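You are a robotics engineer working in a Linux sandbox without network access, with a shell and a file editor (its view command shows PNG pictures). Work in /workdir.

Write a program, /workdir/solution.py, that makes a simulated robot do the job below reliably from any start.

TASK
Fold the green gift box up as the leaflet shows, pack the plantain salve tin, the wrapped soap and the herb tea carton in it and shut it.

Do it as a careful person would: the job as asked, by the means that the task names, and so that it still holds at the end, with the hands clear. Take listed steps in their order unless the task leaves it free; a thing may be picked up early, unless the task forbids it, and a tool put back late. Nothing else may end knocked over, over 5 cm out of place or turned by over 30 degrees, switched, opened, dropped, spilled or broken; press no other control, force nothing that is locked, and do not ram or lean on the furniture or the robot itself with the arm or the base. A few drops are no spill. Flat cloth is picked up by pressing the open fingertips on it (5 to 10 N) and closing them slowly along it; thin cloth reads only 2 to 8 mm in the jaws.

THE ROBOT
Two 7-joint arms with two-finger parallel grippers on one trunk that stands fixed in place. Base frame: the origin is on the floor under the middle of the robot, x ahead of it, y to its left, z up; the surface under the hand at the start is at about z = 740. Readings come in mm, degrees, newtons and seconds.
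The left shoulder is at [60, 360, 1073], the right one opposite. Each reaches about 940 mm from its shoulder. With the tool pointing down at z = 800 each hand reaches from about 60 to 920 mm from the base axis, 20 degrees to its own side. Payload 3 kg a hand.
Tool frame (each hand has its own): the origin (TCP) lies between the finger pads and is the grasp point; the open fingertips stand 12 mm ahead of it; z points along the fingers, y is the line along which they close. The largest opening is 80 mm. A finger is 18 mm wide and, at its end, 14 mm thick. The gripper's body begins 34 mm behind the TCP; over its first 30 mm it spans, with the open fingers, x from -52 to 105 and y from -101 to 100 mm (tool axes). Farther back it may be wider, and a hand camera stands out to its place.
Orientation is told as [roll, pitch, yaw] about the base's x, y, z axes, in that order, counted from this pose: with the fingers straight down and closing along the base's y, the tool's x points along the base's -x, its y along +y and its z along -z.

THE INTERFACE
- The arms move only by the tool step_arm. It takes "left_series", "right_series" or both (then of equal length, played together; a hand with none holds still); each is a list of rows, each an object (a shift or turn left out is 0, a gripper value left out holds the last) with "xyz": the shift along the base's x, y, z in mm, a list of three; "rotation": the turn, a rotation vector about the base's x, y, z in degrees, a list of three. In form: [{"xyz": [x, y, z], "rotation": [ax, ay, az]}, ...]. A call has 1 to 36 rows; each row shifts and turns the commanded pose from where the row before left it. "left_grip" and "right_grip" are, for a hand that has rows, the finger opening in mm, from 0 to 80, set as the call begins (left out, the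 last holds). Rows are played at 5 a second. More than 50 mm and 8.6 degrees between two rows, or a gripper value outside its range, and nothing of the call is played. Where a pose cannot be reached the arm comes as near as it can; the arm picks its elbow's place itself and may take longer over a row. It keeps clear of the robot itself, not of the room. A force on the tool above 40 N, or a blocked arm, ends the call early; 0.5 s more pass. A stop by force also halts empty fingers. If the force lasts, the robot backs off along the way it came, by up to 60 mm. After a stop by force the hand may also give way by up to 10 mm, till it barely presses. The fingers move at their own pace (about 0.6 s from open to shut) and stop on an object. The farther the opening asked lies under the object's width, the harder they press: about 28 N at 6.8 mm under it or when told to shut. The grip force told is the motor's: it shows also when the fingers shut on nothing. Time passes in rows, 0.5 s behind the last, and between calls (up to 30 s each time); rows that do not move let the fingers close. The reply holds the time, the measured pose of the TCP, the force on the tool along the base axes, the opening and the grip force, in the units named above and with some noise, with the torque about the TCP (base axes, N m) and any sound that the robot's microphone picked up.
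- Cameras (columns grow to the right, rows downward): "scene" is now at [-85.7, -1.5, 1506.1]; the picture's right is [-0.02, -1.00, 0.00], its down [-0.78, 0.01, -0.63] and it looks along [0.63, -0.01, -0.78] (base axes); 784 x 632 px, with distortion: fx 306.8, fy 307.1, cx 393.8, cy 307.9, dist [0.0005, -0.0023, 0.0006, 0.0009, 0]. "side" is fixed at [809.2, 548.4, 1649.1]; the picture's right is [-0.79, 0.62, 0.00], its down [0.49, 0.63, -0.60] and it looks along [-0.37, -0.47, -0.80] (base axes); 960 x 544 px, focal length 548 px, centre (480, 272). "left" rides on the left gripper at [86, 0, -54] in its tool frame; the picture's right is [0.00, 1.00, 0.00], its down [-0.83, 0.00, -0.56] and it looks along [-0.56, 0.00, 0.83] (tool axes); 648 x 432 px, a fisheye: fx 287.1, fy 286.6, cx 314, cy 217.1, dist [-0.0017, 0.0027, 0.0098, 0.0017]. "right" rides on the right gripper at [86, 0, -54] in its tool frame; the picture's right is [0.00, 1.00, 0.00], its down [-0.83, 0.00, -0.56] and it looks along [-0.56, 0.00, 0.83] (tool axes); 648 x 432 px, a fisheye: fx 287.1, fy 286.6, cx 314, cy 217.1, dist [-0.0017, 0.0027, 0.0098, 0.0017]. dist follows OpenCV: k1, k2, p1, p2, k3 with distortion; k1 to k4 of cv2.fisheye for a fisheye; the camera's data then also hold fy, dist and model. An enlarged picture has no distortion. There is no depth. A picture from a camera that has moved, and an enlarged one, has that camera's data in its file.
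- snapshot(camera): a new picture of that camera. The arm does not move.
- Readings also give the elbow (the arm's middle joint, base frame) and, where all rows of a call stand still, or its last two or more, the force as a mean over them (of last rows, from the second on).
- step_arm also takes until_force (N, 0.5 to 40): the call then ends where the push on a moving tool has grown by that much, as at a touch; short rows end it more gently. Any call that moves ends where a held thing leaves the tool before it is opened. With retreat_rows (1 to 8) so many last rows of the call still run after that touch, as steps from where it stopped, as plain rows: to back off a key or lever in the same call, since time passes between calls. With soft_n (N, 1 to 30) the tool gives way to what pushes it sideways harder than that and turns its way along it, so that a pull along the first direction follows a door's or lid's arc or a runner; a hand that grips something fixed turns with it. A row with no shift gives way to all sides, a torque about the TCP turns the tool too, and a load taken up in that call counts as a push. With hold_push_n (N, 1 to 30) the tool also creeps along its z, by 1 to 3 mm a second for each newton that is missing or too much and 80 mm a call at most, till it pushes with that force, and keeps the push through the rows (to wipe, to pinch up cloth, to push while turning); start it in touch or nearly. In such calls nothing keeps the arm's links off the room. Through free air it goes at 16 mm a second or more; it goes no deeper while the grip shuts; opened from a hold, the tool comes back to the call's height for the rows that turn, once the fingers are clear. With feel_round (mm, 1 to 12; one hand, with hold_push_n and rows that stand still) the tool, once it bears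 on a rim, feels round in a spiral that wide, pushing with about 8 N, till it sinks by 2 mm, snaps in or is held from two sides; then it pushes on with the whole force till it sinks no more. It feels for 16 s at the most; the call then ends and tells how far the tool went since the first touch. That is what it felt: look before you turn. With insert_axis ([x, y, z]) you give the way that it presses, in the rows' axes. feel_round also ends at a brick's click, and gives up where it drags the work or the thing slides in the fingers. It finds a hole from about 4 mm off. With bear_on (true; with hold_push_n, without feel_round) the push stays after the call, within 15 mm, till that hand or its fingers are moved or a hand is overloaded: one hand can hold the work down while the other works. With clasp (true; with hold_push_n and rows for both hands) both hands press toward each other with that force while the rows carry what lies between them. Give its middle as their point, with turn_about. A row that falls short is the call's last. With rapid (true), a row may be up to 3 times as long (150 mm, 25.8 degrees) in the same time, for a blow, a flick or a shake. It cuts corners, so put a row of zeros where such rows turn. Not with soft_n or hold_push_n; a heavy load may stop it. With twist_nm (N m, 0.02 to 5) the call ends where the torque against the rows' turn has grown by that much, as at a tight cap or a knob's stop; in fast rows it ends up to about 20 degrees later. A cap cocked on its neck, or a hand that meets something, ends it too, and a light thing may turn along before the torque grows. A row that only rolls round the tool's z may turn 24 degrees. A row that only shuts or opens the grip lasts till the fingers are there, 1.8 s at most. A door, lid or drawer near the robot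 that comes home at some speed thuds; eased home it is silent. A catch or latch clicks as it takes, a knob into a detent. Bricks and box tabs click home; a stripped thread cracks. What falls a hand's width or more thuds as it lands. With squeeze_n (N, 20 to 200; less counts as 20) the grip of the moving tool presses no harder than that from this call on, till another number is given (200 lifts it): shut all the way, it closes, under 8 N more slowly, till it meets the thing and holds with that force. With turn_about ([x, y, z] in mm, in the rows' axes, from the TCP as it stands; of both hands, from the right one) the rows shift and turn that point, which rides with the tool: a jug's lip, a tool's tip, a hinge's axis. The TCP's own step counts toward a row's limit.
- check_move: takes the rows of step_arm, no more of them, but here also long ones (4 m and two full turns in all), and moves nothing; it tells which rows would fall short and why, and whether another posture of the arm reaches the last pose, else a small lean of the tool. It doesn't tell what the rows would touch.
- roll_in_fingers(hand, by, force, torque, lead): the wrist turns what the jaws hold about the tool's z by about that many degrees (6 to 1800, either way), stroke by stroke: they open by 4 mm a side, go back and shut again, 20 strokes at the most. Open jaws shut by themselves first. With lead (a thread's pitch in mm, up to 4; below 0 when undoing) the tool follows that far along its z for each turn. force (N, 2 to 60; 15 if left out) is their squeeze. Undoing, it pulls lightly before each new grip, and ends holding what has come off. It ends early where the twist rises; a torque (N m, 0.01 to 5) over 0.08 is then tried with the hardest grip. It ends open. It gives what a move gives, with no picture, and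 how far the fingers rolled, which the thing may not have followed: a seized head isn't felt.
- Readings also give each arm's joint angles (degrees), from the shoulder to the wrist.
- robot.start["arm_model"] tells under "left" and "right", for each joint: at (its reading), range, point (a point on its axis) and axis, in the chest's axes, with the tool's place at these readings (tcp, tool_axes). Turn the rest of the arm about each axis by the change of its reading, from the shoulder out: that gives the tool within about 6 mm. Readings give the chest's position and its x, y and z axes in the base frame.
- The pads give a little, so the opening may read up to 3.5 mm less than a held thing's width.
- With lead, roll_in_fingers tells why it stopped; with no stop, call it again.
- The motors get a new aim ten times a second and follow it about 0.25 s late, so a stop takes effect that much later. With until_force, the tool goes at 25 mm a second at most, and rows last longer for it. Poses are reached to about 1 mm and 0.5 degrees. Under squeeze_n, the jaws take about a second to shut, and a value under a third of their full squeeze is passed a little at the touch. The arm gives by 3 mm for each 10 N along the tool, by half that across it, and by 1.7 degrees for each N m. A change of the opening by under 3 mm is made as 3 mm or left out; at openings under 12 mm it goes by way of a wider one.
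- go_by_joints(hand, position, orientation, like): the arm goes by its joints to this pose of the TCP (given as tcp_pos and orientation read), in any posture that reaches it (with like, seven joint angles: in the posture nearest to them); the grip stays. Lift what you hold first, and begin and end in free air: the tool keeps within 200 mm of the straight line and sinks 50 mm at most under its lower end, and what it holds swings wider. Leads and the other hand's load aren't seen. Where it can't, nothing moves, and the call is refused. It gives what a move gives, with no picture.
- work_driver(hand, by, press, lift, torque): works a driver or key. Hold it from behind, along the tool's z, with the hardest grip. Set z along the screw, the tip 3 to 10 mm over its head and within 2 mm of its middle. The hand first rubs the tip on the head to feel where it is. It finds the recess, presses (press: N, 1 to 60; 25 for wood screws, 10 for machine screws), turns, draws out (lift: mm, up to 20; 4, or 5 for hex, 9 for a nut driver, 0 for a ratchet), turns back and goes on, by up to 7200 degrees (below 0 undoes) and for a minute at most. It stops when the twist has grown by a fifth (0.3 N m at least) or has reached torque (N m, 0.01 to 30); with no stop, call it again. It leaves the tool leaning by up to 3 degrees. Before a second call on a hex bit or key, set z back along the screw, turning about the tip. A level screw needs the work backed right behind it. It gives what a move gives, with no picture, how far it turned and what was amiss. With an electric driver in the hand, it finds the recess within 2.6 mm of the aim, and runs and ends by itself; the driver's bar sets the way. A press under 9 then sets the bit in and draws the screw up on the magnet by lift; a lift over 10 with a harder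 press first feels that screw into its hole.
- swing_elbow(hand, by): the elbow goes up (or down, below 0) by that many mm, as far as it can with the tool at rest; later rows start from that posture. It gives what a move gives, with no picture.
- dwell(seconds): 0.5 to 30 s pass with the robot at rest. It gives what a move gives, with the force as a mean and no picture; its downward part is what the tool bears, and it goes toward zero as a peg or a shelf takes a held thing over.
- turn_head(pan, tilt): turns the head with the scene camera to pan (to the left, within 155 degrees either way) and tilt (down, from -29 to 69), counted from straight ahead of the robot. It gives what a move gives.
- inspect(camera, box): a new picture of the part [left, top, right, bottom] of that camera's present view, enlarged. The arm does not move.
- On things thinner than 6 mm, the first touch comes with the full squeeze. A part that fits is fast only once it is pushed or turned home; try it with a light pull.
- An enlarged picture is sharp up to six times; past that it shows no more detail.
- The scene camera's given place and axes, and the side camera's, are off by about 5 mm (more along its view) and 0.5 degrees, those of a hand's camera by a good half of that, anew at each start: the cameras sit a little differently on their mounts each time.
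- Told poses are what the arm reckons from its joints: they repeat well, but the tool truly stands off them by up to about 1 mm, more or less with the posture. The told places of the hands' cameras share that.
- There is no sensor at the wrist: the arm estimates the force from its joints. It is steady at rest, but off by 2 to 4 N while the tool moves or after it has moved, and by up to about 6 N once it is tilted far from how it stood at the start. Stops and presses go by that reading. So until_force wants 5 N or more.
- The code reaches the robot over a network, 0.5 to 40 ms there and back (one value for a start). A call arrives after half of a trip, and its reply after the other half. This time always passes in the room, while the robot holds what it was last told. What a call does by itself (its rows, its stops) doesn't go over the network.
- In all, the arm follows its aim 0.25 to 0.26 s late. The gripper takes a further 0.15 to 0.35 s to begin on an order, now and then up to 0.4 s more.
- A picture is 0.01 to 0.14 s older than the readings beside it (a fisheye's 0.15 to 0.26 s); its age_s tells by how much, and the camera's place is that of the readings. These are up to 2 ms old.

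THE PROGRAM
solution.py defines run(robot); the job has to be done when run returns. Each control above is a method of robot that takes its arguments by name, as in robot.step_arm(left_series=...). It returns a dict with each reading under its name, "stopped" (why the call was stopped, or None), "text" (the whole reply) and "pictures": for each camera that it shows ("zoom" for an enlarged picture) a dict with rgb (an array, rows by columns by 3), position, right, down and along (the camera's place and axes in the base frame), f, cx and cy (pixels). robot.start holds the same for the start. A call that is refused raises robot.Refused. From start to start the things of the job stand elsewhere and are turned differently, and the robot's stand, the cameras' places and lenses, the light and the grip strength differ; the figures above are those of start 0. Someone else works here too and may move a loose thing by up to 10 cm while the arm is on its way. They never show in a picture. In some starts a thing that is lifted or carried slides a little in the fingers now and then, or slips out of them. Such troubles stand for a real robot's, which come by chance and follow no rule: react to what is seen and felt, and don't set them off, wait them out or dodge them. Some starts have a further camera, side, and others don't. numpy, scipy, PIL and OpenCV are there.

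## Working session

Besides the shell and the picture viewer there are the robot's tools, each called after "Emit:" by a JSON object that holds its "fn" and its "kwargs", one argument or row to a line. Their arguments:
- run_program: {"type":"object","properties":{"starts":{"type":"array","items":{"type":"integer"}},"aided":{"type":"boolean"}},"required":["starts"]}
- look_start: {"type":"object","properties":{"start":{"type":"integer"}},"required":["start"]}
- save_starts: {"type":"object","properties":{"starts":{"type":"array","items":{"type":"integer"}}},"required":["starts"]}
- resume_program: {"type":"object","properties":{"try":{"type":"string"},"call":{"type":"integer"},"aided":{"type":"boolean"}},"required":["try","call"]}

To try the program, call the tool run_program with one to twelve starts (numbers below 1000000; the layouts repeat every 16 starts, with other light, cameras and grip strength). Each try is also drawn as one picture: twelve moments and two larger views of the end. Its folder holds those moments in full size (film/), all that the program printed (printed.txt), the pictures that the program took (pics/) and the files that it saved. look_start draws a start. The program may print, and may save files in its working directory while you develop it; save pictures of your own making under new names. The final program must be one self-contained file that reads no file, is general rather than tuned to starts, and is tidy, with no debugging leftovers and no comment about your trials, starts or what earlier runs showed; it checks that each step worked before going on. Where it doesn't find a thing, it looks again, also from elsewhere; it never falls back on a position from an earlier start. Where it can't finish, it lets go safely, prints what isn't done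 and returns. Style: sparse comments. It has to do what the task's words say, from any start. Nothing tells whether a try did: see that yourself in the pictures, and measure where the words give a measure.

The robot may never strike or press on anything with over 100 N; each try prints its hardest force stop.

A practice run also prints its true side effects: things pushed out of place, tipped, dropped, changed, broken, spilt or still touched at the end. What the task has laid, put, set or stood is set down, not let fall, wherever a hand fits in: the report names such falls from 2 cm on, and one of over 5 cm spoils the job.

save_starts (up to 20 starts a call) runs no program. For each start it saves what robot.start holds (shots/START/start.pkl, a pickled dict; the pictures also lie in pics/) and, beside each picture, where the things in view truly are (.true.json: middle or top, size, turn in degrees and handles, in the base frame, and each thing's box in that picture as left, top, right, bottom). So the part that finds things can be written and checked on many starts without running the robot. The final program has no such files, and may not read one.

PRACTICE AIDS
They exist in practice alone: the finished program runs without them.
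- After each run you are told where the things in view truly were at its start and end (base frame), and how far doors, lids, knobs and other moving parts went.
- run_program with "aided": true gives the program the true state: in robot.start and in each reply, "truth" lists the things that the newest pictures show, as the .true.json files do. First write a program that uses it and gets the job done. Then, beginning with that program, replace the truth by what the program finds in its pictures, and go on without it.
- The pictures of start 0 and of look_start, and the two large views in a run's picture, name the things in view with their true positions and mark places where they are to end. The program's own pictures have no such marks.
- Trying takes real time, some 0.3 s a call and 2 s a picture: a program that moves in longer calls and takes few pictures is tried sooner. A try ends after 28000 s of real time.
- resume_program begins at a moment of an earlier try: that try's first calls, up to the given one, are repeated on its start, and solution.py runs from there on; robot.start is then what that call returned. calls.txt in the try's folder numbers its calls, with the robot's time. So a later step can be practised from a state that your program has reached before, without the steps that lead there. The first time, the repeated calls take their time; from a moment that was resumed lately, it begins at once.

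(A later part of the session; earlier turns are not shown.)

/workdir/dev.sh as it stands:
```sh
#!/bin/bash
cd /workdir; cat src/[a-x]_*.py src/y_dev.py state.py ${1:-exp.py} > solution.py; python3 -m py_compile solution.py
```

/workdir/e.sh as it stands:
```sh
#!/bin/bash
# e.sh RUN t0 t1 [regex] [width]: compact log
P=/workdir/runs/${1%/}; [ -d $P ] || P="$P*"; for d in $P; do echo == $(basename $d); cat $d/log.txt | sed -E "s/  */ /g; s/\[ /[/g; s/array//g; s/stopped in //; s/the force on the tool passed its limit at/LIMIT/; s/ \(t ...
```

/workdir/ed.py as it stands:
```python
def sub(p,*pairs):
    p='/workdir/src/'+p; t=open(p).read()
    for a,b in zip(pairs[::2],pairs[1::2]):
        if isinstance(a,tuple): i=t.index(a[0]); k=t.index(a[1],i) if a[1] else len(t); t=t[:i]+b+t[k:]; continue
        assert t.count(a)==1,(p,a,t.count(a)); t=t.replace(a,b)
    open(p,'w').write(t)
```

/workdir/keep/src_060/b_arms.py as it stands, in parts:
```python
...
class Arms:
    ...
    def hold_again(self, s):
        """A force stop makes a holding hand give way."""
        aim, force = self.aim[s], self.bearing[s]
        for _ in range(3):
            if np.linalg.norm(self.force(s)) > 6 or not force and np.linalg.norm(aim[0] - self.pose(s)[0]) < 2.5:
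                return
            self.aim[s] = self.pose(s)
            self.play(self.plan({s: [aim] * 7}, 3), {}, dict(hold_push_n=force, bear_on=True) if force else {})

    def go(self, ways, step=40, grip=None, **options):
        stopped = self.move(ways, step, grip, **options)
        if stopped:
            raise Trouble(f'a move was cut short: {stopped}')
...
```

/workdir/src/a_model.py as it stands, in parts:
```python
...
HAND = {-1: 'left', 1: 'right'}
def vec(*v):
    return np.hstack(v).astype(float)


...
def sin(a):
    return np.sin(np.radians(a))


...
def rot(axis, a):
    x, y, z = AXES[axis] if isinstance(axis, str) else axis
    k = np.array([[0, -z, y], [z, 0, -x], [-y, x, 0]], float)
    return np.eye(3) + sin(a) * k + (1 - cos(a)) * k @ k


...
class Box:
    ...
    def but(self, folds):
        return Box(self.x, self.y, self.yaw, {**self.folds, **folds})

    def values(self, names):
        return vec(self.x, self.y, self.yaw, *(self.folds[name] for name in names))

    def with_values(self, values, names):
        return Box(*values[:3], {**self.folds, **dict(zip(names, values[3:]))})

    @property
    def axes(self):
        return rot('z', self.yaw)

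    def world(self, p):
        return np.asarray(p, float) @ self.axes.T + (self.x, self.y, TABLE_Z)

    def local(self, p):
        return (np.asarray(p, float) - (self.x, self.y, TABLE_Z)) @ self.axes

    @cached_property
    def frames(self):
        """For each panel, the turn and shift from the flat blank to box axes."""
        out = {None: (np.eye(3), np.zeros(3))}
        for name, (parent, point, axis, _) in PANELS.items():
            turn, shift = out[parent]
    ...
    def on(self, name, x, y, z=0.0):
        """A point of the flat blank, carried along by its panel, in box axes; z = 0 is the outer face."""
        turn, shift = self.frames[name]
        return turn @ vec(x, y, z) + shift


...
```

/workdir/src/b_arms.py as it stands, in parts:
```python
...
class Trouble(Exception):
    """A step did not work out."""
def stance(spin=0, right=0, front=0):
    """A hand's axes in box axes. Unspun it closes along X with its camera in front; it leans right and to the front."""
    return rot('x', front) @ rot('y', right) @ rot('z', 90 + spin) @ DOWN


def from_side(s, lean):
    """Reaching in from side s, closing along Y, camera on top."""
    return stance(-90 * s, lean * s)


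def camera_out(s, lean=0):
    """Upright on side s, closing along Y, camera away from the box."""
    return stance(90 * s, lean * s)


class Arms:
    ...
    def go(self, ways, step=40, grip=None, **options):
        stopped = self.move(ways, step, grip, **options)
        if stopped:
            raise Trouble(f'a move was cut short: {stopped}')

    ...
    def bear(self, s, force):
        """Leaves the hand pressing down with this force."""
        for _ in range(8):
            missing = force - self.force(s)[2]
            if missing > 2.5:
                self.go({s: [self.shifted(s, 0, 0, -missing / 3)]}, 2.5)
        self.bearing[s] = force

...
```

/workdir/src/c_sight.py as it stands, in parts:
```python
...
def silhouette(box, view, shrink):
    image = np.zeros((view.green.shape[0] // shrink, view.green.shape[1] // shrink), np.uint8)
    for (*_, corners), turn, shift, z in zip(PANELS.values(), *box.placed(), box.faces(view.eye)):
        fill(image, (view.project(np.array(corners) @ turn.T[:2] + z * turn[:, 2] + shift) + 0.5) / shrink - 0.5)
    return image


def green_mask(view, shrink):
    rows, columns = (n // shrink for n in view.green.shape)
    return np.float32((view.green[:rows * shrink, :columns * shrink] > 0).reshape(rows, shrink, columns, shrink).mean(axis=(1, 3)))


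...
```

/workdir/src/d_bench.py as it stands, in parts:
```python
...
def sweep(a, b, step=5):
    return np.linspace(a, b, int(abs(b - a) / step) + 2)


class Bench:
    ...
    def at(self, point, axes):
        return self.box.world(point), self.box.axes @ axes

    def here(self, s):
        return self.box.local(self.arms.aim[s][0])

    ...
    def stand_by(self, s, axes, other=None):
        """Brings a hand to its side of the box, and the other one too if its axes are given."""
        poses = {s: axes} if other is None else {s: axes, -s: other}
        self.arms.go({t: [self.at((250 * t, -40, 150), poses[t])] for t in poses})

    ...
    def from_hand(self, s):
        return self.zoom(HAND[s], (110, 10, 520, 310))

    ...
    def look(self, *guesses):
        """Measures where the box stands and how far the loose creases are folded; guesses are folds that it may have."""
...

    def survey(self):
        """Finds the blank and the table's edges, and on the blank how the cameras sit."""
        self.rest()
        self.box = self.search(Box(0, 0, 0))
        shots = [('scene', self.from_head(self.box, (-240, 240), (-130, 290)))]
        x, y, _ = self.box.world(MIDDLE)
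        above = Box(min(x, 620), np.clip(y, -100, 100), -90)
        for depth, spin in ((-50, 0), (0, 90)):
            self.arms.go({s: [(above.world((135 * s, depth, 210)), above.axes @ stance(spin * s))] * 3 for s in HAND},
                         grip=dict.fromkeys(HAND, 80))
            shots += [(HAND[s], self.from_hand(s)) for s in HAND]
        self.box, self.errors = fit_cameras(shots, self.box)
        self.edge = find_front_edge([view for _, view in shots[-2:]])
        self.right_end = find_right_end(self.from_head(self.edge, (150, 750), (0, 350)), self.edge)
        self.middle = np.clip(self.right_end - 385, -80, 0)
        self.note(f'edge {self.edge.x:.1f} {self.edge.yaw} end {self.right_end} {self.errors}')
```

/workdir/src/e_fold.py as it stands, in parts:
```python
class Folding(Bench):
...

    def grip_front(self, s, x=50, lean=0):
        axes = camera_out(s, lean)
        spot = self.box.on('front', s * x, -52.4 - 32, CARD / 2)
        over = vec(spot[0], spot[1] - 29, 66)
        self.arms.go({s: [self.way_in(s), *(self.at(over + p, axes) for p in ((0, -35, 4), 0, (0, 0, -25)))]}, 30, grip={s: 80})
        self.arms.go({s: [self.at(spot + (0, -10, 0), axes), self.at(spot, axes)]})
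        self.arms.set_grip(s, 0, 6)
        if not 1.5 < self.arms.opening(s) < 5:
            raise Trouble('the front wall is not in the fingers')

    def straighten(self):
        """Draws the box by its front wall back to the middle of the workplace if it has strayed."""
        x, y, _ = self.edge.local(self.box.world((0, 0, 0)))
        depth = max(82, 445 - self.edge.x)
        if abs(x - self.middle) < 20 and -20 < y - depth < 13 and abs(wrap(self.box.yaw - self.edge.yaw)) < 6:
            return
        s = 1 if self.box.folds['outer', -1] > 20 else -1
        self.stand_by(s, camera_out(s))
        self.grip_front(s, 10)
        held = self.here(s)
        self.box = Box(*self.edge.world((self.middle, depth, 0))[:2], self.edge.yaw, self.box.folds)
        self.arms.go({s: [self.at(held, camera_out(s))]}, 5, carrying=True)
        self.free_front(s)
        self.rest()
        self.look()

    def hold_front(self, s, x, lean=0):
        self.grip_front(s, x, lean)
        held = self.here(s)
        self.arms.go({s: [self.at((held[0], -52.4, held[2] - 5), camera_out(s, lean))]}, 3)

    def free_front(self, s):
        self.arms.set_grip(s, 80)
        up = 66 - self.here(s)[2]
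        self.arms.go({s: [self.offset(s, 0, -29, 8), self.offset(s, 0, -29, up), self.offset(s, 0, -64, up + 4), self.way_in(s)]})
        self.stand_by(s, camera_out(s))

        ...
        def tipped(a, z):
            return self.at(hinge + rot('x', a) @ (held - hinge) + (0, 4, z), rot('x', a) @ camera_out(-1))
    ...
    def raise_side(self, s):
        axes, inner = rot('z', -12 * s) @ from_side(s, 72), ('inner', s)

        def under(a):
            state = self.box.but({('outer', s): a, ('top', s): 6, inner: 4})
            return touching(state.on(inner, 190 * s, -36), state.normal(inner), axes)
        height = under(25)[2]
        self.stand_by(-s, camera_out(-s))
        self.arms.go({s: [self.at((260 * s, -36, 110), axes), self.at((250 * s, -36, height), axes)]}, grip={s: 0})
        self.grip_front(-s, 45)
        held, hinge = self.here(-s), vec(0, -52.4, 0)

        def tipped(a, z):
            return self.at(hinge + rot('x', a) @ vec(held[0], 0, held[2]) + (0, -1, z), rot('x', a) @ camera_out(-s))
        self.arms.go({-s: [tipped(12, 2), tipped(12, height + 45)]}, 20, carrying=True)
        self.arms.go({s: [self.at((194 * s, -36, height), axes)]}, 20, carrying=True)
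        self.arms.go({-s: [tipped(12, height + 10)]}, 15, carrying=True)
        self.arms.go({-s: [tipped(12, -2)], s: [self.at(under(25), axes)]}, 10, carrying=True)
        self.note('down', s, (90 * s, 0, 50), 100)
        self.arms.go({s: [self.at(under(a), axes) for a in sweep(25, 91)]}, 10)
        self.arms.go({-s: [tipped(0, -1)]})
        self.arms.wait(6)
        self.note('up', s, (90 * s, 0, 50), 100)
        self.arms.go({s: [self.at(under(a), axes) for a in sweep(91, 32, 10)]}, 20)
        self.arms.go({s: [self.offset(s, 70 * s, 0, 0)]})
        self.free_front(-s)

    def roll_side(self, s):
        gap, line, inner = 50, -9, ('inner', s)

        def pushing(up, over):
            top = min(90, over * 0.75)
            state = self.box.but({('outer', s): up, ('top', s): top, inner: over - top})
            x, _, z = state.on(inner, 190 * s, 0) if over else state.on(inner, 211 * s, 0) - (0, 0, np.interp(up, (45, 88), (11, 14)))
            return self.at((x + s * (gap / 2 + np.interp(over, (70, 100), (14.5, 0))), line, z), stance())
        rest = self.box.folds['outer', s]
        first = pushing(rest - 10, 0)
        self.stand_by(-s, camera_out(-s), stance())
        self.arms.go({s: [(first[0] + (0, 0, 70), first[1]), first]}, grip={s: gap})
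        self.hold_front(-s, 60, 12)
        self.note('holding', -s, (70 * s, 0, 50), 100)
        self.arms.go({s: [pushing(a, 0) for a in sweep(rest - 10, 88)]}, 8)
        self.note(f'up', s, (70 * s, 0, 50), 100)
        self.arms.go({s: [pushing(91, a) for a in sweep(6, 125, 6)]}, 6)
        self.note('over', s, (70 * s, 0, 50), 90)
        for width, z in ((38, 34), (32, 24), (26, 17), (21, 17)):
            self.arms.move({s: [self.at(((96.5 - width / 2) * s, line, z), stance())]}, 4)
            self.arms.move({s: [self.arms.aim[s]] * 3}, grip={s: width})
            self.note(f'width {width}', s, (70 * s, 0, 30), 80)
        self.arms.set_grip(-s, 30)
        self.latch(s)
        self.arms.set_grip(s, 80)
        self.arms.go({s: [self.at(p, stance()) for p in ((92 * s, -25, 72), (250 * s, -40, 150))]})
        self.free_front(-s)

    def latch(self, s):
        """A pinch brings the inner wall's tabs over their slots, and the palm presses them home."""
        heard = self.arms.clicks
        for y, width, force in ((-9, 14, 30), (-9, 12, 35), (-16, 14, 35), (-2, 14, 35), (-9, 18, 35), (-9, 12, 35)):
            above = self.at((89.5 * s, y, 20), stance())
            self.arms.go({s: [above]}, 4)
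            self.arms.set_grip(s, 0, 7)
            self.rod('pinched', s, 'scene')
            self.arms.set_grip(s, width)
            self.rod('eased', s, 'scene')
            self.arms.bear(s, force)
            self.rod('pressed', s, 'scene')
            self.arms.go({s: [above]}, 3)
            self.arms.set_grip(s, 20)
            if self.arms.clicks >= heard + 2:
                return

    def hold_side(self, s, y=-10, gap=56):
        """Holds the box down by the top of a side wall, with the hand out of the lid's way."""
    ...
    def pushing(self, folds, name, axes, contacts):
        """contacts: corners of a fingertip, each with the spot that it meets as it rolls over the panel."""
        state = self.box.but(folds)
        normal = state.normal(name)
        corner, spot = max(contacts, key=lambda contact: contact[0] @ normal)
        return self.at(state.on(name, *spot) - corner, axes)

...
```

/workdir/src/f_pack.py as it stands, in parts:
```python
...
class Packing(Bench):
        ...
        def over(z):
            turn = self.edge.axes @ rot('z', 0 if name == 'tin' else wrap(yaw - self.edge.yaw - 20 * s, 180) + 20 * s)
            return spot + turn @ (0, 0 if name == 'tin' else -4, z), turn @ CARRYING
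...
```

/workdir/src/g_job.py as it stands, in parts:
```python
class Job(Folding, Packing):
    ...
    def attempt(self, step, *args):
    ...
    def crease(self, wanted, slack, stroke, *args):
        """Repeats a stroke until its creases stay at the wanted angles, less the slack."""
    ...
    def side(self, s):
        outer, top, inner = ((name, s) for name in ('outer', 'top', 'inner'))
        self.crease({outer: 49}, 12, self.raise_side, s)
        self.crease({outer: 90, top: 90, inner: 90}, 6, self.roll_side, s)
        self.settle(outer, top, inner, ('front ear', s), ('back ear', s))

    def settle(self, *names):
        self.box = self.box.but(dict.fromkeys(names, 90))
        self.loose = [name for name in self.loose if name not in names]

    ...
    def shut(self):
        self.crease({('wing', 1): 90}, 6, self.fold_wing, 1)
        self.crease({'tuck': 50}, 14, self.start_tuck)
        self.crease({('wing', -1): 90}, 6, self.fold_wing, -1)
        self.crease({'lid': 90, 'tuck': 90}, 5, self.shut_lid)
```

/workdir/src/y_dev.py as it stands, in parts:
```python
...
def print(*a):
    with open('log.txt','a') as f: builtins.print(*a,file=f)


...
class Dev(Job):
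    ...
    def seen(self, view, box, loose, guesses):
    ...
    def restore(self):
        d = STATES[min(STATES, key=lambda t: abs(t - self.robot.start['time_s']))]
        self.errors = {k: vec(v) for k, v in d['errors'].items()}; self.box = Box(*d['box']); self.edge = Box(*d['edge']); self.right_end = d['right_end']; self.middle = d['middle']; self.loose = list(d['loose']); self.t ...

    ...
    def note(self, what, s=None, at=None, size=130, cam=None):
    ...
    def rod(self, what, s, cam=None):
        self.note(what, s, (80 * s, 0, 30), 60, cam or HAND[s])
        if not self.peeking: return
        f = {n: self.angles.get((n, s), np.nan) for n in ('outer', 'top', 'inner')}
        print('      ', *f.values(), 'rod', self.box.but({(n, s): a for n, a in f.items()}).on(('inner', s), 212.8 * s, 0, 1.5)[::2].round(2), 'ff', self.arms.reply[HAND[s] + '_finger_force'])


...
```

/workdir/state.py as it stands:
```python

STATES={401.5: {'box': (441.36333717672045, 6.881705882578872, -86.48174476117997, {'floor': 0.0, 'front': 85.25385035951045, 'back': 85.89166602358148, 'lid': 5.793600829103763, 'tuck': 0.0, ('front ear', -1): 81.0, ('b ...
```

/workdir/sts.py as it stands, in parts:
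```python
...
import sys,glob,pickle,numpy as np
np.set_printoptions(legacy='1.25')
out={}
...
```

```bash
cd /workdir
python3 - <<'EOF'
from ed import sub
sub('e_fold.py',
'''    def grip_front(self, s, x=50, lean=0):
        axes = camera_out(s, lean)
''','''    @property
    def sag(self):
        """How far a hand on the front wall leans out with it; upright, it would push a loose back wall over."""
        return np.clip(89 - self.box.folds['front'], 0, 4.5)

    def grip_front(self, s, x=50, lean=0):
        axes = rot('x', self.sag) @ camera_out(s, lean)
''',
'''            raise Trouble('the front wall is not in the fingers')
''','''            raise Trouble('the front wall is not in the fingers')
        return axes
''',
'''        self.grip_front(s, 10)
        held = self.here(s)
''','''        axes, held = self.grip_front(s, 10), self.here(s)
''',
"self.arms.go({s: [self.at(held, camera_out(s))]}, 5, carrying=True)","self.arms.go({s: [self.at(held, axes)]}, 5, carrying=True)",
('''        self.grip_front(s, x, lean)
''','\n    def free_front'),'''        axes = self.grip_front(s, x, lean)
        self.arms.go({s: [self.at((s * x, -52.4 - 32 * sin(self.sag), 28.3), axes)]}, 3)
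''',
"self.arms.go({-s: [tipped(0, -1)]})","self.arms.go({-s: [tipped(self.sag, -1)]})",
('''        heard = self.arms.clicks
''','''            self.arms.go({s: [above]}, 4)'''),'''        above, heard = self.at((89.5 * s, -9, 20), stance()), self.arms.clicks
        for width in (14, 10, 14, 10.5, 9.5, 14):
''',
"self.arms.bear(s, force)\n            self.rod('pressed'","self.arms.bear(s, 31)\n            self.rod('pressed'",
"            self.rod('pinched', s, 'scene')\n","",
'''            if self.arms.clicks >= heard + 2:
                return
''','''            if self.arms.clicks >= heard + 2:
                return
        raise Trouble('the tabs do not click home')
''')
EOF
sed -n '/def roll_side/,/def hold_side/p' src/e_fold.py | tail -32
```

```text
        self.note('holding', -s, (70 * s, 0, 50), 100)
        self.arms.go({s: [pushing(a, 0) for a in sweep(rest - 10, 88)]}, 8)
        self.note(f'up', s, (70 * s, 0, 50), 100)
        self.arms.go({s: [pushing(91, a) for a in sweep(6, 125, 6)]}, 6)
        self.note('over', s, (70 * s, 0, 50), 90)
        for width, z in ((38, 34), (32, 24), (26, 17), (21, 17)):
            self.arms.move({s: [self.at(((96.5 - width / 2) * s, line, z), stance())]}, 4)
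            self.arms.move({s: [self.arms.aim[s]] * 3}, grip={s: width})
            self.note(f'width {width}', s, (70 * s, 0, 30), 80)
        self.arms.set_grip(-s, 30)
        self.latch(s)
        self.arms.set_grip(s, 80)
        self.arms.go({s: [self.at(p, stance()) for p in ((92 * s, -25, 72), (250 * s, -40, 150))]})
        self.free_front(-s)

    def latch(self, s):
        """A pinch brings the inner wall's tabs over their slots, and the palm presses them home."""
        above, heard = self.at((89.5 * s, -9, 20), stance()), self.arms.clicks
        for width in (14, 10, 14, 10.5, 9.5, 14):
            self.arms.go({s: [above]}, 4)
            self.arms.set_grip(s, 0, 7)
            self.arms.set_grip(s, width)
            self.rod('eased', s, 'scene')
            self.arms.bear(s, 31)
            self.rod('pressed', s, 'scene')
            self.arms.go({s: [above]}, 3)
            self.arms.set_grip(s, 20)
            if self.arms.clicks >= heard + 2:
                return
        raise Trouble('the tabs do not click home')

    def hold_side(self, s, y=-10, gap=56):
```

```bash
cd /workdir && python3 - <<'EOF'
from ed import sub
sub('e_fold.py',
"above, heard = self.at((89.5 * s, -9, 20), stance()), self.arms.clicks","above = self.at((89.5 * s, -9, 20), stance())",
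'''            if self.arms.clicks >= heard + 2:
                return
        raise Trouble('the tabs do not click home')
''','''            if self.arms.clicks >= 2:
                break
''',
("        rest = self.box.folds['outer', s]\n","        self.note('over'"),'''
        def righting(up):
            axes = stance(right=s * np.interp(up, (45, 91), (30, 0)))
            x, _, z = self.box.but({('outer', s): up}).on(('outer', s), 150.2 * s, 0)
            return self.at(vec(x, line, z - np.interp(up, (45, 91), (6, 18))) - s * gap / 2 * abs(axes[:, 1]) * (1, 0, -s), axes)
        rest = self.box.folds['outer', s] - 10
        if self.box.folds[inner] > 30:  # already curled, but not latched
            way = [righting(a) for a in sweep(rest, 91)]
        else:
            way = [pushing(a, 0) for a in sweep(rest, 88)] + [pushing(91, a) for a in sweep(6, 125, 6)]
        self.stand_by(-s, camera_out(-s), stance())
        self.arms.go({s: [(way[0][0] + (0, 0, 70), way[0][1]), way[0]]}, grip={s: gap})
        self.hold_front(-s, 60, 12)
        self.note('holding', -s, (70 * s, 0, 50), 100)
        self.arms.go({s: way}, 7)
        self.box = self.box.but({('top', s): 55, inner: 60})
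''')
sub('g_job.py',
("        self.crease({outer: 90, top: 90, inner: 90}","\n    def settle"),'''        self.arms.clicks = 0
        for _ in range(2):
            self.crease({outer: 90, top: 90, inner: 90}, 6, self.roll_side, s)
            if self.arms.clicks >= 2:
                return self.settle(outer, top, inner, ('front ear', s), ('back ear', s))
        raise Trouble(f'the tabs of the {HAND[s]} wall do not click home')
''',
"        self.crease({'lid': 90, 'tuck': 90}, 5, self.shut_lid)\n",'''        for _ in range(3):
            self.attempt(self.shut_lid)
            self.look_at_lid()
            if self.box.folds['lid'] > 86:
                return
            if self.box.folds['lid'] > 25:
                break
        raise Trouble('the lid does not stay shut')
''')
sub('d_bench.py',"    def survey(self):",'''    def look_at_lid(self):
        """For the head camera a lid that is ajar lies within the outline of the box, so a hand looks from the side."""
        self.look({'lid': 90, 'tuck': 90}, {'lid': 45, 'tuck': 70})
        self.arms.go({-1: [self.at((-220, 0, 95), from_side(-1, 80))] * 3}, grip={-1: 80})
        view = self.from_hand(-1)
        self.rest(-1)
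        worth = 0.4 - green_mask(view, 2)
        shapes = [self.box.but({'lid': lid, 'tuck': tuck, ('wing', -1): 90, ('wing', 1): 90})
                  for lid in range(90, -10, -2) for tuck in range(30, 180, 10)]
        self.box = min(shapes, key=lambda box: (worth * silhouette(box, view, 2)).sum())
        self.seen(view, self.box, ['lid', 'tuck'], ())

    def survey(self):''')
EOF
python3 - <<'EOF'
import numpy as np
exec(open('/workdir/src/a_model.py').read()+open('/workdir/src/b_arms.py').read())
for s in (1,-1):
    a=stance(right=30*s); print(a[:,1].round(2),a[:,2].round(2), -s*25*abs(a[:,1])*(1,0,-s), s*25*a[:,1])
EOF
```

```text
[-0.87  0.    0.5 ] [-0.5   0.   -0.87] [-21.65063509  -0.          12.5       ] [-2.16506351e+01  2.77555756e-15  1.25000000e+01]
[-0.87  0.   -0.5 ] [ 0.5   0.   -0.87] [21.65063509  0.         12.5       ] [ 2.16506351e+01 -2.77555756e-15  1.25000000e+01]
```

```bash
cd /workdir && python3 - <<'EOF'
from ed import sub
sub('e_fold.py',
"        gap, line, inner = 50, -9, ('inner', s)\n","        line, inner = -9, ('inner', s)\n        curled = self.box.folds[inner] > 30\n        gap = 38 if curled else 50\n",
"vec(x, line, z - np.interp(up, (45, 91), (6, 18))) - s * gap / 2 * abs(axes[:, 1]) * (1, 0, -s), axes)","(x + 2.5 * s, line, z - np.interp(up, (45, 91), (6, 18))) + s * gap / 2 * axes[:, 1], axes)",
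"        if self.box.folds[inner] > 30:  # already curled, but not latched\n","        if curled:\n")
EOF
python3 sts.py 067_start11:689 067_start5:860 067_start2:393; ./e.sh 067_start5 840 880 Box
cat > exp.py <<'EOF'

def main(j,A):
    j.restore(); j.peeking=True
    t=A.reply['time_s']
    if t<400:
        j.side(1); j.side(-1)
    elif t<700:
        j.box=j.box.but({('outer',-1):52,('top',-1):55,('inner',-1):60})
        j.crease({('outer',-1): 90, ('top',-1): 90, ('inner',-1): 90}, 6, j.roll_side, -1)
    else:
        j.look_at_lid(); j.attempt(j.shut_lid); j.look_at_lid()
EOF
./dev.sh
```

```text
067_start11 ['415', '688.9', 's', 'inspect']
067_start5 ['512', '858.7', 's', 'step_arm']
067_start2 ['232', '392.6', 's', 'inspect']
== 067_start5
[849.9] #101 Box(446.3,4.0,-86.3) sh0.89 [0.3 1. 0.7] lid=3 tuck=38 wingL=92/89 innerL=90/86 wingR=86/86 topR=90/95
```

```bash
cd /workdir && python3 sts.py 067_start11:688.8 067_start5:850 067_start2:393; ./dev.sh
```

```text
067_start11 ['414', '688.7', 's', 'inspect']
067_start5 ['507', '850.0', 's', 'inspect']
067_start2 ['232', '392.6', 's', 'inspect']
```

Emit:
{"fn": "resume_program", "kwargs": {
  "try": "067_start2",
  "call": 231,
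  "aided": true
}}

```text
start 2: the program ran to its end; ended at 703 s after 227 calls; force stops 1, the hardest at 40 N; side effects: none; picture: runs/072_start2/film.png
truly, at the start (base frame, mm): green gift box middle [501.0, 62.0, 741.0], turned -70.0 degrees; plantain salve tin middle [428.0, 348.0, 749.0], turned 88.0 degrees; green gift box inside top [505.0, 63.0, 743.0], turned -70.0 degrees; wrapped soap middle [782.0, 353.0, 749.0], turned -129.0 degrees; herb tea carton middle [710.0, -170.0, 749.0], turned 58.0 degrees; green gift box right inner wall middle [564.0, -112.0, 741.0], turned to 0.0 degrees (shut 90.0, open 0.0); green gift box right wall top middle [553.0, -82.0, 741.0], turned to 0.0 degrees (shut 90.0, open 0.0); green gift box right back ear middle [614.0, -17.0, 741.0], turned to 0.0 degrees (shut 90.0, open 0.0); green gift box right outer wall middle [543.0, -53.0, 741.0], turned to -0.0 degrees (shut 90.0, open 0.0); green gift box right lid wing middle [687.0, 21.0, 741.0], turned to 0.0 degrees (shut 90.0, open 0.0); green gift box right front ear middle [465.0, -71.0, 741.0], turned to -0.0 degrees (shut 90.0, open 0.0); gift box leaflet middle [889.0, 34.0, 873.0], turned -92.0 degrees; green gift box back wall middle [577.0, 90.0, 741.0], turned to -0.0 degrees (shut 90.0, open 0.0); green gift box left lid wing middle [617.0, 214.0, 741.0], turned to 0.0 degrees (shut 90.0, open 0.0); green gift box lid middle [652.0, 117.0, 741.0], turned to -0.0 degrees (shut 90.0, open 0.0); green gift box left back ear middle [537.0, 195.0, 741.0], turned to 0.0 degrees (shut 90.0, open 0.0)
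truly, at the end (base frame, mm): green gift box middle [439.0, 56.0, 741.0], turned -89.0 degrees; plantain salve tin middle [467.0, 380.0, 749.0], turned 88.0 degrees; green gift box inside top [443.0, 56.0, 743.0], turned -89.0 degrees; wrapped soap middle [665.0, 388.0, 749.0], turned -175.0 degrees; herb tea carton middle [532.0, -269.0, 749.0], turned 3.0 degrees; green gift box left lid wing middle [488.0, 160.0, 850.0], turned to 0.1 degrees (shut 90.0, open 0.0); green gift box left inner wall middle [434.0, 241.0, 742.0], turned to 0.1 degrees (shut 90.0, open 0.0); green gift box left wall top middle [435.0, 210.0, 742.0], turned to 0.1 degrees (shut 90.0, open 0.0); green gift box left back ear middle [467.0, 152.0, 769.0], turned to 78.0 degrees (shut 90.0, open 0.0); green gift box left outer wall middle [436.0, 178.0, 742.0], turned to 0.1 degrees (shut 90.0, open 0.0); green gift box left front ear middle [406.0, 150.0, 769.0], turned to 76.8 degrees (shut 90.0, open 0.0); green gift box tuck flap middle [487.0, 57.0, 925.0], turned to -0.0 degrees (shut 90.0, open 0.0); green gift box lid middle [491.0, 58.0, 849.0], turned to 4.6 degrees (shut 90.0, open 0.0); green gift box right lid wing middle [493.0, -45.0, 850.0], turned to 1.3 degrees (shut 90.0, open 0.0); green gift box back wall middle [492.0, 58.0, 770.0], turned to 88.3 degrees (shut 90.0, open 0.0); green gift box right wall top middle [441.0, -34.0, 799.0], turned to 88.1 degrees (shut 90.0, open 0.0)
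truly, parts that move: green gift box right inner wall turns from 90 (shut) to 0 (open) degrees: 0 at the start, 0 to 112.3 on the way, 91.2 at the end; green gift box right wall top turns from 90 (shut) to 0 (open) degrees: 0 at the start, 0 to 89.5 on the way, 88.1 at the end; green gift box right back ear turns from 90 (shut) to 0 (open) degrees: 0 at the start, -18.1 to 134.8 on the way, 89.4 at the end; green gift box right outer wall turns from 90 (shut) to 0 (open) degrees: -0 at the start, -0 to 90.5 on the way, 89.5 at the end; green gift box right lid wing turns from 90 (shut) to 0 (open) degrees: 0 at the start, 0 to 9.7 on the way, 1.3 at the end; green gift box right front ear turns from 90 (shut) to 0 (open) degrees: -0 at the start, -10 to 130.8 on the way, 89.4 at the end; green gift box back wall turns from 90 (shut) to 0 (open) degrees: -0 at the start, -0 to 144.2 on the way, 88.3 at the end; green gift box left lid wing turns from 90 (shut) to 0 (open) degrees: 0 at the start, 0 to 0.1 on the way, 0.1 at the end
roll_side does not leave the card folded ['side:1236', 'crease:1195']
```

Emit:
{"fn": "resume_program", "kwargs": {
  "try": "067_start11",
  "call": 413,
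  "aided": true
}}

```text
start 11: the program ran to its end; ended at 936 s after 188 calls; force stops 6, the hardest at 58 N; side effects: none; picture: runs/073_start11/film.png
truly, at the start (base frame, mm): green gift box middle [458.0, -167.0, 741.0], turned 46.0 degrees; plantain salve tin middle [545.0, 318.0, 749.0], turned 81.0 degrees; green gift box inside top [455.0, -164.0, 743.0], turned 46.0 degrees; wrapped soap middle [504.0, 183.0, 749.0], turned -126.0 degrees; herb tea carton middle [500.0, -400.0, 749.0], turned 24.0 degrees; green gift box left front ear middle [436.0, -303.0, 741.0], turned to -0.0 degrees (shut 90.0, open 0.0); green gift box front wall middle [515.0, -223.0, 741.0], turned to -0.0 degrees (shut 90.0, open 0.0); green gift box right inner wall middle [587.0, -34.0, 741.0], turned to 0.0 degrees (shut 90.0, open 0.0); green gift box left outer wall middle [372.0, -254.0, 741.0], turned to -0.0 degrees (shut 90.0, open 0.0); green gift box right wall top middle [565.0, -57.0, 741.0], turned to 0.0 degrees (shut 90.0, open 0.0); green gift box right back ear middle [480.0, -30.0, 741.0], turned to 0.0 degrees (shut 90.0, open 0.0); green gift box left wall top middle [350.0, -277.0, 741.0], turned to 0.0 degrees (shut 90.0, open 0.0); green gift box right lid wing middle [414.0, 19.0, 741.0], turned to 0.0 degrees (shut 90.0, open 0.0); green gift box right front ear middle [593.0, -142.0, 741.0], turned to -0.0 degrees (shut 90.0, open 0.0); green gift box left inner wall middle [328.0, -299.0, 741.0], turned to 0.0 degrees (shut 90.0, open 0.0); green gift box right outer wall middle [543.0, -80.0, 741.0], turned to -0.0 degrees (shut 90.0, open 0.0)
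truly, at the end (base frame, mm): green gift box middle [442.0, -20.0, 741.0], turned -94.0 degrees; plantain salve tin middle [545.0, 318.0, 749.0], turned 81.0 degrees; green gift box inside top [446.0, -20.0, 743.0], turned -94.0 degrees; wrapped soap middle [627.0, 232.0, 749.0], turned 176.0 degrees; herb tea carton middle [481.0, -425.0, 749.0], turned -2.0 degrees; green gift box right lid wing middle [483.0, -125.0, 850.0], turned to -0.1 degrees (shut 90.0, open 0.0); green gift box left lid wing middle [496.0, 80.0, 850.0], turned to 0.2 degrees (shut 90.0, open 0.0); green gift box right wall top middle [436.0, -110.0, 799.0], turned to 87.8 degrees (shut 90.0, open 0.0); green gift box right back ear middle [465.0, -112.0, 769.0], turned to 89.4 degrees (shut 90.0, open 0.0); green gift box right outer wall middle [436.0, -113.0, 770.0], turned to 89.5 degrees (shut 90.0, open 0.0); green gift box right inner wall middle [436.0, -106.0, 771.0], turned to 91.5 degrees (shut 90.0, open 0.0); green gift box tuck flap middle [484.0, -23.0, 925.0], turned to 0.1 degrees (shut 90.0, open 0.0); green gift box left wall top middle [447.0, 70.0, 799.0], turned to 89.5 degrees (shut 90.0, open 0.0); green gift box left outer wall middle [448.0, 73.0, 770.0], turned to 89.6 degrees (shut 90.0, open 0.0); green gift box left back ear middle [477.0, 68.0, 769.0], turned to 89.5 degrees (shut 90.0, open 0.0); green gift box left inner wall middle [447.0, 67.0, 771.0], turned to 90.8 degrees (shut 90.0, open 0.0)
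truly, parts that move: green gift box left front ear turns from 90 (shut) to 0 (open) degrees: -0 at the start, -0 to 90.1 on the way, 89.5 at the end; green gift box front wall turns from 90 (shut) to 0 (open) degrees: -0 at the start, -0 to 90.5 on the way, 90.4 at the end; green gift box right inner wall turns from 90 (shut) to 0 (open) degrees: 0 at the start, 0 to 91.5 on the way, 91.5 at the end; green gift box left outer wall turns from 90 (shut) to 0 (open) degrees: -0 at the start, -0 to 90.5 on the way, 89.6 at the end; green gift box right wall top turns from 90 (shut) to 0 (open) degrees: 0 at the start, 0 to 87.9 on the way, 87.8 at the end; green gift box right back ear turns from 90 (shut) to 0 (open) degrees: 0 at the start, 0 to 89.5 on the way, 89.4 at the end; green gift box left wall top turns from 90 (shut) to 0 (open) degrees: 0 at the start, 0 to 96.9 on the way, 89.5 at the end; green gift box right lid wing turns from 90 (shut) to 0 (open) degrees: 0 at the start, -0.1 to 1.3 on the way, -0.1 at the end
roll_side does not leave the card folded ['crease:1195']
```

```bash
cd /workdir; ./e.sh 072 0 9999 . 175 | grep -v width; ./e.sh 073 0 9999 . 175
```

```text
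== 072_start2
[416] down: r p[183.5 -35.9 39.5] e[-0.5 0.1 0.4] F[-2.3 -0.4 -1.6] g0.0 innerR=5 front=78 feL=77 topR=6 outerR=25 feR=76 beL=78 beR=80 back=81 box[-1.1 0. 2. ] yaw0.5 tilt0
[427] up: r p[90.5 -36. 99.5] e[0.3 -0. 0.8] F[-0.5 1.5 1.1] g0.0 front=85 feR=90 outerR=90 beR=90 wingR=1 box[-0.1 -1. 2. ] yaw0.5 tilt0
[442.2] #2 Box(437.5,52.8,-88.5) sh0.98 [0.5 -0.2 -0.5] front=84 back=79 lid=5/5 feL=77/77 beL=79/78 feR=81 beR=79 outerR=50
[458] holding: l p[-60.4 -55.6 33.8] e[-0.4 -0.7 5.5] F[0.2 -2.1 9.8] g2.9 innerR=1 topR=1 outerR=47 back=79 feR=82 box[-0.2 -0.5 2. ] yaw0.5 tilt0
[467] over: r p[82.3 -8.9 42.3] e[-0.5 0.1 2.1] F[-1.3 -0.4 2. ] g50.1 topR=72 innerR=52 outerR=90 feR=90 beR=94 box[-0.2 0.5 1. ] yaw0.5 tilt0
[485] eased: r p[89.2 -9.5 21.1] e[-0.3 -0.5 1.1] F[-0.6 -0.9 0.5] g14.4 innerR=108 topR=65 back=81 box[1.8 -0.6 3. ] yaw0.5 tilt1
 89.5 65.4 107.5 rod [80.1 6.2] ff 0.8
[488] pressed: r p[89.1 -8.2 15.5] e[-0.4 0.8 13.8] F[5.7 -7.7 31.6] g15.0 innerR=101 topR=73 box[0.8 0.5 1. ] yaw-0.5 tilt0
 89.3 72.7 100.8 rod [80.3 5.4] ff 4.0
[498] eased: r p[89.1 -9.1 20.7] e[-0.4 -0.1 0.7] F[-1.2 -0.2 -1.8] g9.3 innerR=112 topR=68 box[-1.2 -0.5 2. ] yaw0.5 tilt0
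 90.0 67.6 112.3 rod [86.7 5.4] ff 2.6
[501] pressed: r p[88.6 -7.8 14.7] e[-0.9 1.2 13.2] F[5. -7.5 30.9] g10.3 innerR=101 topR=78 box[-1.2 0.5 2. ] yaw0.5 tilt0
 90.1 78.3 100.9 rod [85.7 4.2] ff 7.0
[502.4] ! ['roll_side:929', 'latch:944'] row 4 (right hand): the held thing left the tool
[510] eased: r p[90. -8.9 19.8] e[0.5 0.1 -0.2] F[-2.4 0.6 -1.6] g14.2 innerR=103 topR=76 front=84 box[-0.2 -0.5 1. ] yaw0.5 tilt0
 89.6 75.7 103.4 rod [85.7 4.6] ff 0.1
[511.6] ! ['latch:942', 'bear:290'] heard: click, click
[513] pressed: r p[88.1 -7.9 13.6] e[-1.4 1.1 12. ] F[0.2 -5.8 28.7] g14.2 innerR=91 outerR=90 topR=90 front=87 back=87 box[-0.2 -0.5 1. ] yaw0.5 tilt0
 90.5 89.5 91.0 rod [86.8 2.8] ff 0.2
[532.6] #15 Box(437.0,53.5,-88.4) sh0.98 [0. 0.5 -0.4] front=89 back=87/88 lid=5/5 feL=77/77 beL=79/78 feR=82 beR=80 outerR=88 topR=72/88
[549] holding: l p[-59.5 -52.4 33.4] e[0.5 -0. 5.1] F[-1.2 -0.3 14. ] g2.9 topR=88 front=90 back=88 box[0.6 1. 2. ] yaw0.4 tilt0
[550] over: r p[76.9 -8.1 40.7] e[-0.3 0.9 0.2] F[0.6 1.2 -0.5] g37.6 box[0.6 1. 2. ] yaw0.4 tilt0
[567] eased: r p[88.8 -9. 20.5] e[-0.7 0. 0.5] F[-3.2 0.2 -1.4] g14.4 innerR=92 topR=87 box[-1.4 1. 1. ] yaw-0.6 tilt0
 89.5 86.8 92.4 rod [85.5 3.3] ff 0.1
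[570] pressed: r p[87.6 -8.3 13.7] e[-1.9 0.7 13.5] F[4.8 -10.5 30.4] g14.4 innerR=91 topR=90 box[-1.4 1. 1. ] yaw-0.6 tilt0
 90.5 89.5 90.8 rod [86.6 2.8] ff 0.1
[591.0] #24 Box(438.2,55.4,-88.6) sh0.98 [0.2 0.4 0.4] front=92 back=87/88 lid=5/5 feL=77/77 beL=78/78 feR=84 beR=82 outerR=88 topR=55/88
[607] holding: l p[-60.5 -52.1 33.3] e[-0.5 0.3 5. ] F[-2.7 1.2 10.7] g2.9 box[0.4 0.8 2. ] yaw0.6 tilt0
[608] over: r p[77.3 -9.2 41.1] e[0.1 -0.2 0.6] F[-2. 0.5 -0.8] g38.1 box[1.4 0.8 2. ] yaw-0.4 tilt0
[625] eased: r p[90.2 -9.4 20.6] e[0.7 -0.4 0.6] F[-0.4 -1.4 -0.5] g14.2 innerR=92 box[-0.6 -0.1 1. ] yaw-0.4 tilt0
 89.5 87.2 92.1 rod [85.6 3.2] ff 0.1
[628] pressed: r p[87.6 -8.4 13.8] e[-1.9 0.6 13.7] F[3.1 -7.2 29. ] g14.2 box[-0.6 -0.1 1. ] yaw0.6 tilt0
 90.5 89.4 91.0 rod [86.7 2.8] ff 0.1
[647.3] #33 Box(438.0,55.3,-88.7) sh0.97 [-0. 0.3 0.3] front=92 back=88/88 lid=5/5 feL=77/77 beL=78/78 feR=84 beR=82 outerR=88 topR=72/88
[663] holding: l p[-60.4 -51.9 33.3] e[-0.4 0.5 5. ] F[-2.4 -0.6 15.9] g2.9 box[1.4 1. 2. ] yaw0.7 tilt0
[664] over: r p[77.8 -8.7 40.7] e[0.6 0.3 0.2] F[-1.3 -0.9 -0.2] g38.2 box[1.4 1. 2. ] yaw-0.3 tilt0
[681] eased: r p[89.3 -8.6 20. ] e[-0.2 0.4 0. ] F[-2.3 -0.8 -1.2] g14.2 topR=87 box[-0.6 1. 1. ] yaw-0.3 tilt0
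 89.5 87.0 92.2 rod [85.5 3.2] ff 0.2
[685] pressed: r p[88.1 -8.1 13.6] e[-1.4 0.9 12.9] F[3. -9.3 30.3] g14.2 topR=89 box[-1.6 1.1 1. ] yaw-0.3 tilt0
 90.5 89.3 91.2 rod [86.8 2.8] ff 0.0
[703.3] #42 Box(438.8,56.3,-88.6) sh0.98 [-0.2 0.3 0.4] front=92 back=88/88 lid=5/5 feL=77/77 beL=78/78 feR=85 beR=83 outerR=88 topR=55/88
roll_side does not leave the card folded ['side:1236', 'crease:1195']
[703] fail: l p[-342.6 49.4 240.2] e[0. -0.4 0.2] F[-0.3 0.4 -0.7] g80.0 q[-4 -16 -2 148 0 47 -5]
[703] fail: r p[458.1 29.4 239.8] e[0.9 -0.3 -0.2] F[-2.1 0.6 -0.7] g80.0 q[-4 -15 -1 148 0 47 -5]
== 073_start11
[702] holding: r p[59.9 -52.7 33.7] e[-0.1 -0.3 5.4] F[2.5 -2.5 14.6] g2.9 topL=70 outerL=90 front=90 innerL=109 feL=90 innerR=91 topR=88 outerR=90 beR=89 back=88 box[11.9 -0.
[704.9] ! ['roll_side:921'] row 10 (left hand): LIMIT 43 N (the reading
[706.3] ! ['roll_side:921'] row 5 (left hand): LIMIT 46 N (the readings
[708.1] ! ['roll_side:921'] row 7 (left hand): LIMIT 46 N (the readings
[710.0] ! ['roll_side:921'] row 8 (left hand): LIMIT 52 N (the readings
roll_side: a move was cut short: row 8 (left hand): LIMIT 52 N
[714.9] ! ['let_go:637'] row 2 (right hand): touch; the 
[725.8] #1 Box(440.7,-14.7,-93.9) sh0.98 [-0.3 -0.7 0.1] lid=3 outerL=49/51
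[734.0] ! ['roll_side:918'] row 7 (left hand): LIMIT 58 N (the readings
[743] holding: r p[61.3 -52.9 30. ] e[1.3 -0.5 1.7] F[5.2 0.6 3.1] g2.9 innerL=51 outerL=44 feL=86 box[2.3 0.5 3. ] yaw-1.1 tilt1
[745.7] ! ['roll_side:921'] row 12 (left hand): LIMIT 46 N (the reading
[747] over: l p[-77.9 -9.3 40.8] e[-0.7 -0.3 0.3] F[-2.1 0.3 1.1] g35.5 innerL=75 topL=59 outerL=87 feL=89 back=91 box[2.3 0.5 2. ] yaw-1.1 tilt0
[750] width 38: l p[-77.4 -9.6 35. ] e[0.1 -0.6 1. ] F[-1.9 0.1 0.9] g37.9 innerL=73 topL=65 outerL=85 box[2.3 -0.5 2. ] yaw-1.1 tilt0
[752] width 32: l p[-80.9 -9.1 24.8] e[-0.4 -0.1 0.8] F[1.3 0.5 0.7] g31.9 innerL=84 outerL=88 topL=68 box[2.3 -0.5 2. ] yaw-0.1 tilt0
[754] width 26: l p[-83.4 -9.3 17.9] e[0.1 -0.3 0.9] F[0.9 -0.3 1.4] g26.2 innerL=88 topL=75 box[2.3 -0.5 2. ] yaw-0.1 tilt0
[756] width 21: l p[-85.7 -8.7 17.6] e[0.3 0.3 0.6] F[0.1 -0.7 2.3] g21.4 outerL=89 innerL=93 box[2.3 -0.5 2. ] yaw-1.1 tilt0
[764] eased: l p[-89.5 -9.1 20.2] e[0. -0.1 0.2] F[0.2 -0.3 0.9] g13.0 innerL=104 topL=71 box[-0.7 0.3 2. ] yaw-0.1 tilt0
 89.5 71.1 103.8 rod [-81.8 5.4] ff 2.4
[766] pressed: l p[-89.1 -8.4 15.8] e[0.4 0.6 11.5] F[-4.7 -4.7 28.9] g13.2 box[-0.7 0.3 1. ] yaw-0.1 tilt0
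 89.5 71.1 104.0 rod [-82. 5.3] ff 3.9
[774] eased: l p[-89.5 -8.6 20.8] e[0. 0.4 0.8] F[-0.9 -0.3 -0.8] g10.1 innerL=108 box[0.3 0.3 1. ] yaw-0.1 tilt0
 89.9 70.2 108.5 rod [-85.5 5.2] ff 1.9
[778] pressed: l p[-88.9 -8.2 16. ] e[0.6 0.8 13.3] F[-5.8 -7.4 30. ] g10.6 box[0.3 0.3 1. ] yaw-0.1 tilt0
 89.8 70.1 108.6 rod [-85.5 5.2] ff 2.5
[786] eased: l p[-89.7 -9.4 20.5] e[-0.2 -0.4 0.5] F[0.5 0.3 0.6] g14.4 innerL=106 box[0.3 0.3 1. ] yaw-0.1 tilt0
 89.6 70.0 105.9 rod [-82.8 5.4] ff 0.1
[789] pressed: l p[-88.8 -9.2 15.8] e[0.7 -0.2 13. ] F[-4.4 -10.3 31.3] g14.4 innerL=104 box[-0.7 0.3 1. ] yaw-0.1 tilt0
 89.9 71.1 103.7 rod [-81.6 5.3] ff 0.1
[798] eased: l p[-89.3 -9.4 20.9] e[0.2 -0.4 0.9] F[0.4 0.5 1. ] g10.3 topL=76 box[0.3 0.3 1. ] yaw-0.1 tilt0
 89.7 75.7 103.4 rod [-85.7 4.5] ff 0.5
[799.8] ! ['latch:942', 'bear:290'] heard: click, click
[802] pressed: l p[-88.6 -8.9 13.7] e[0.9 0.1 12.8] F[-3.4 -10.9 30.9] g11.8 innerL=90 topL=90 box[0.3 0.3 2. ] yaw-0.1 tilt0
 90.1 90.0 90.4 rod [-86.7 2.8] ff 3.1
[823.6] #16 Box(441.0,-16.4,-93.8) sh0.96 [-0. -0.4 0.2] lid=5 outerL=88/90 topL=55/90 innerL=60/90
[840] holding: r p[60.1 -52.1 33.3] e[0.1 0.3 5. ] F[3.3 -3. 15.6] g2.9 box[5.6 0.4 1. ] yaw-0.2 tilt0
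[841] over: l p[-78.6 -9.5 40.3] e[-1.4 -0.5 -0.2] F[0.4 -0.5 1.4] g37.7 box[5.6 0.4 2. ] yaw-0.2 tilt0
[843] width 38: l p[-77.8 -9.8 34.5] e[-0.3 -0.8 0.5] F[0.6 0.1 0.4] g37.7 lid=4 box[5.6 0.4 2. ] yaw-0.2 tilt0
[845] width 32: l p[-80.8 -9.6 24. ] e[-0.3 -0.6 0. ] F[-0. -1.1 1.1] g31.7 box[5.6 0.4 2. ] yaw-0.2 tilt0
[848] width 26: l p[-83.6 -9.9 17.8] e[-0.1 -0.9 0.8] F[-0.6 0.1 1.5] g25.7 box[5.6 0.4 2. ] yaw-0.2 tilt0
[850] width 21: l p[-86.3 -9.6 17.9] e[-0.3 -0.6 0.9] F[0. -0.1 1.6] g20.6 box[5.6 0.4 2. ] yaw-0.2 tilt0
[858] eased: l p[-89.4 -9.6 20.5] e[0.1 -0.6 0.5] F[0. -0.1 -0.3] g13.4 box[1.6 0.1 1. ] yaw-0.2 tilt0
 89.6 89.2 91.1 rod [-86.6 2.9] ff 0.1
[860] pressed: l p[-88. -9.3 13.9] e[1.5 -0.3 11.2] F[-1.7 -8.8 29.1] g13.4 outerL=90 box[1.6 0.1 1. ] yaw-0.2 tilt0
 90.4 89.6 90.9 rod [-86.8 2.8] ff 0.0
[879.2] #25 Box(441.4,-18.4,-93.7) sh0.97 [-0.6 -1.4 0.3] lid=4 outerL=88/90 topL=55/90 innerL=60/91
[895] holding: r p[60.3 -52.1 33.3] e[0.3 0.3 5. ] F[0.6 -1.5 11.5] g2.9 topL=89 box[-1.5 0.5 2. ] yaw-0.3 tilt0
[896] over: l p[-77.4 -9.5 40.6] e[-0.2 -0.5 0.1] F[-2.6 0.9 0.4] g38.6 box[-1.5 0.5 2. ] yaw-0.3 tilt0
[898] width 38: l p[-77.7 -9.6 34.5] e[-0.2 -0.6 0.5] F[-0.3 0.2 2.8] g38.4 box[-1.5 0.5 2. ] yaw-0.3 tilt0
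[901] width 32: l p[-80.5 -9.7 24.7] e[0. -0.7 0.7] F[-2. -0.3 1.8] g32.6 box[-1.5 0.5 2. ] yaw-0.3 tilt0
[903] width 26: l p[-83.2 -9.3 17. ] e[0.3 -0.3 0. ] F[-2.6 0.7 0.5] g26.9 box[-1.5 0.5 2. ] yaw-0.3 tilt0
[905] width 21: l p[-85.8 -8.5 17.4] e[0.2 0.5 0.4] F[-1.9 -0.4 0. ] g21.8 box[-1.5 0.5 2. ] yaw-0.3 tilt0
[913] eased: l p[-89. -9. 20.2] e[0.5 0. 0.2] F[-0.1 -0.3 0. ] g14.4 innerL=92 box[1.5 0.7 1. ] yaw-0.3 tilt0
 89.6 88.8 91.7 rod [-86.8 3. ] ff 0.1
[916] pressed: l p[-87.5 -8.8 13.7] e[2. 0.2 12.1] F[-5. -10.9 31.7] g14.4 box[1.5 0.7 1. ] yaw-0.3 tilt0
 90.5 89.5 90.8 rod [-86.6 2.8] ff 0.0
[935.8] #34 Box(441.6,-20.9,-93.4) sh0.97 [-0.4 -0.9 0.6] lid=4 outerL=88/90 topL=55/90 innerL=60/91
roll_side does not leave the card folded ['crease:1195']
[936] fail: l p[-422.3 13.9 240. ] e[0.2 0.1 0. ] F[-1. -0.5 0.1] g79.9 q[-4 -15 -1 148 0 47 -5]
[936] fail: r p[376.4 60.5 240.2] e[0.2 -0. 0.2] F[-0.8 1.9 -1.2] g79.9 q[-3 -15 -2 148 -1 47 -5]
```

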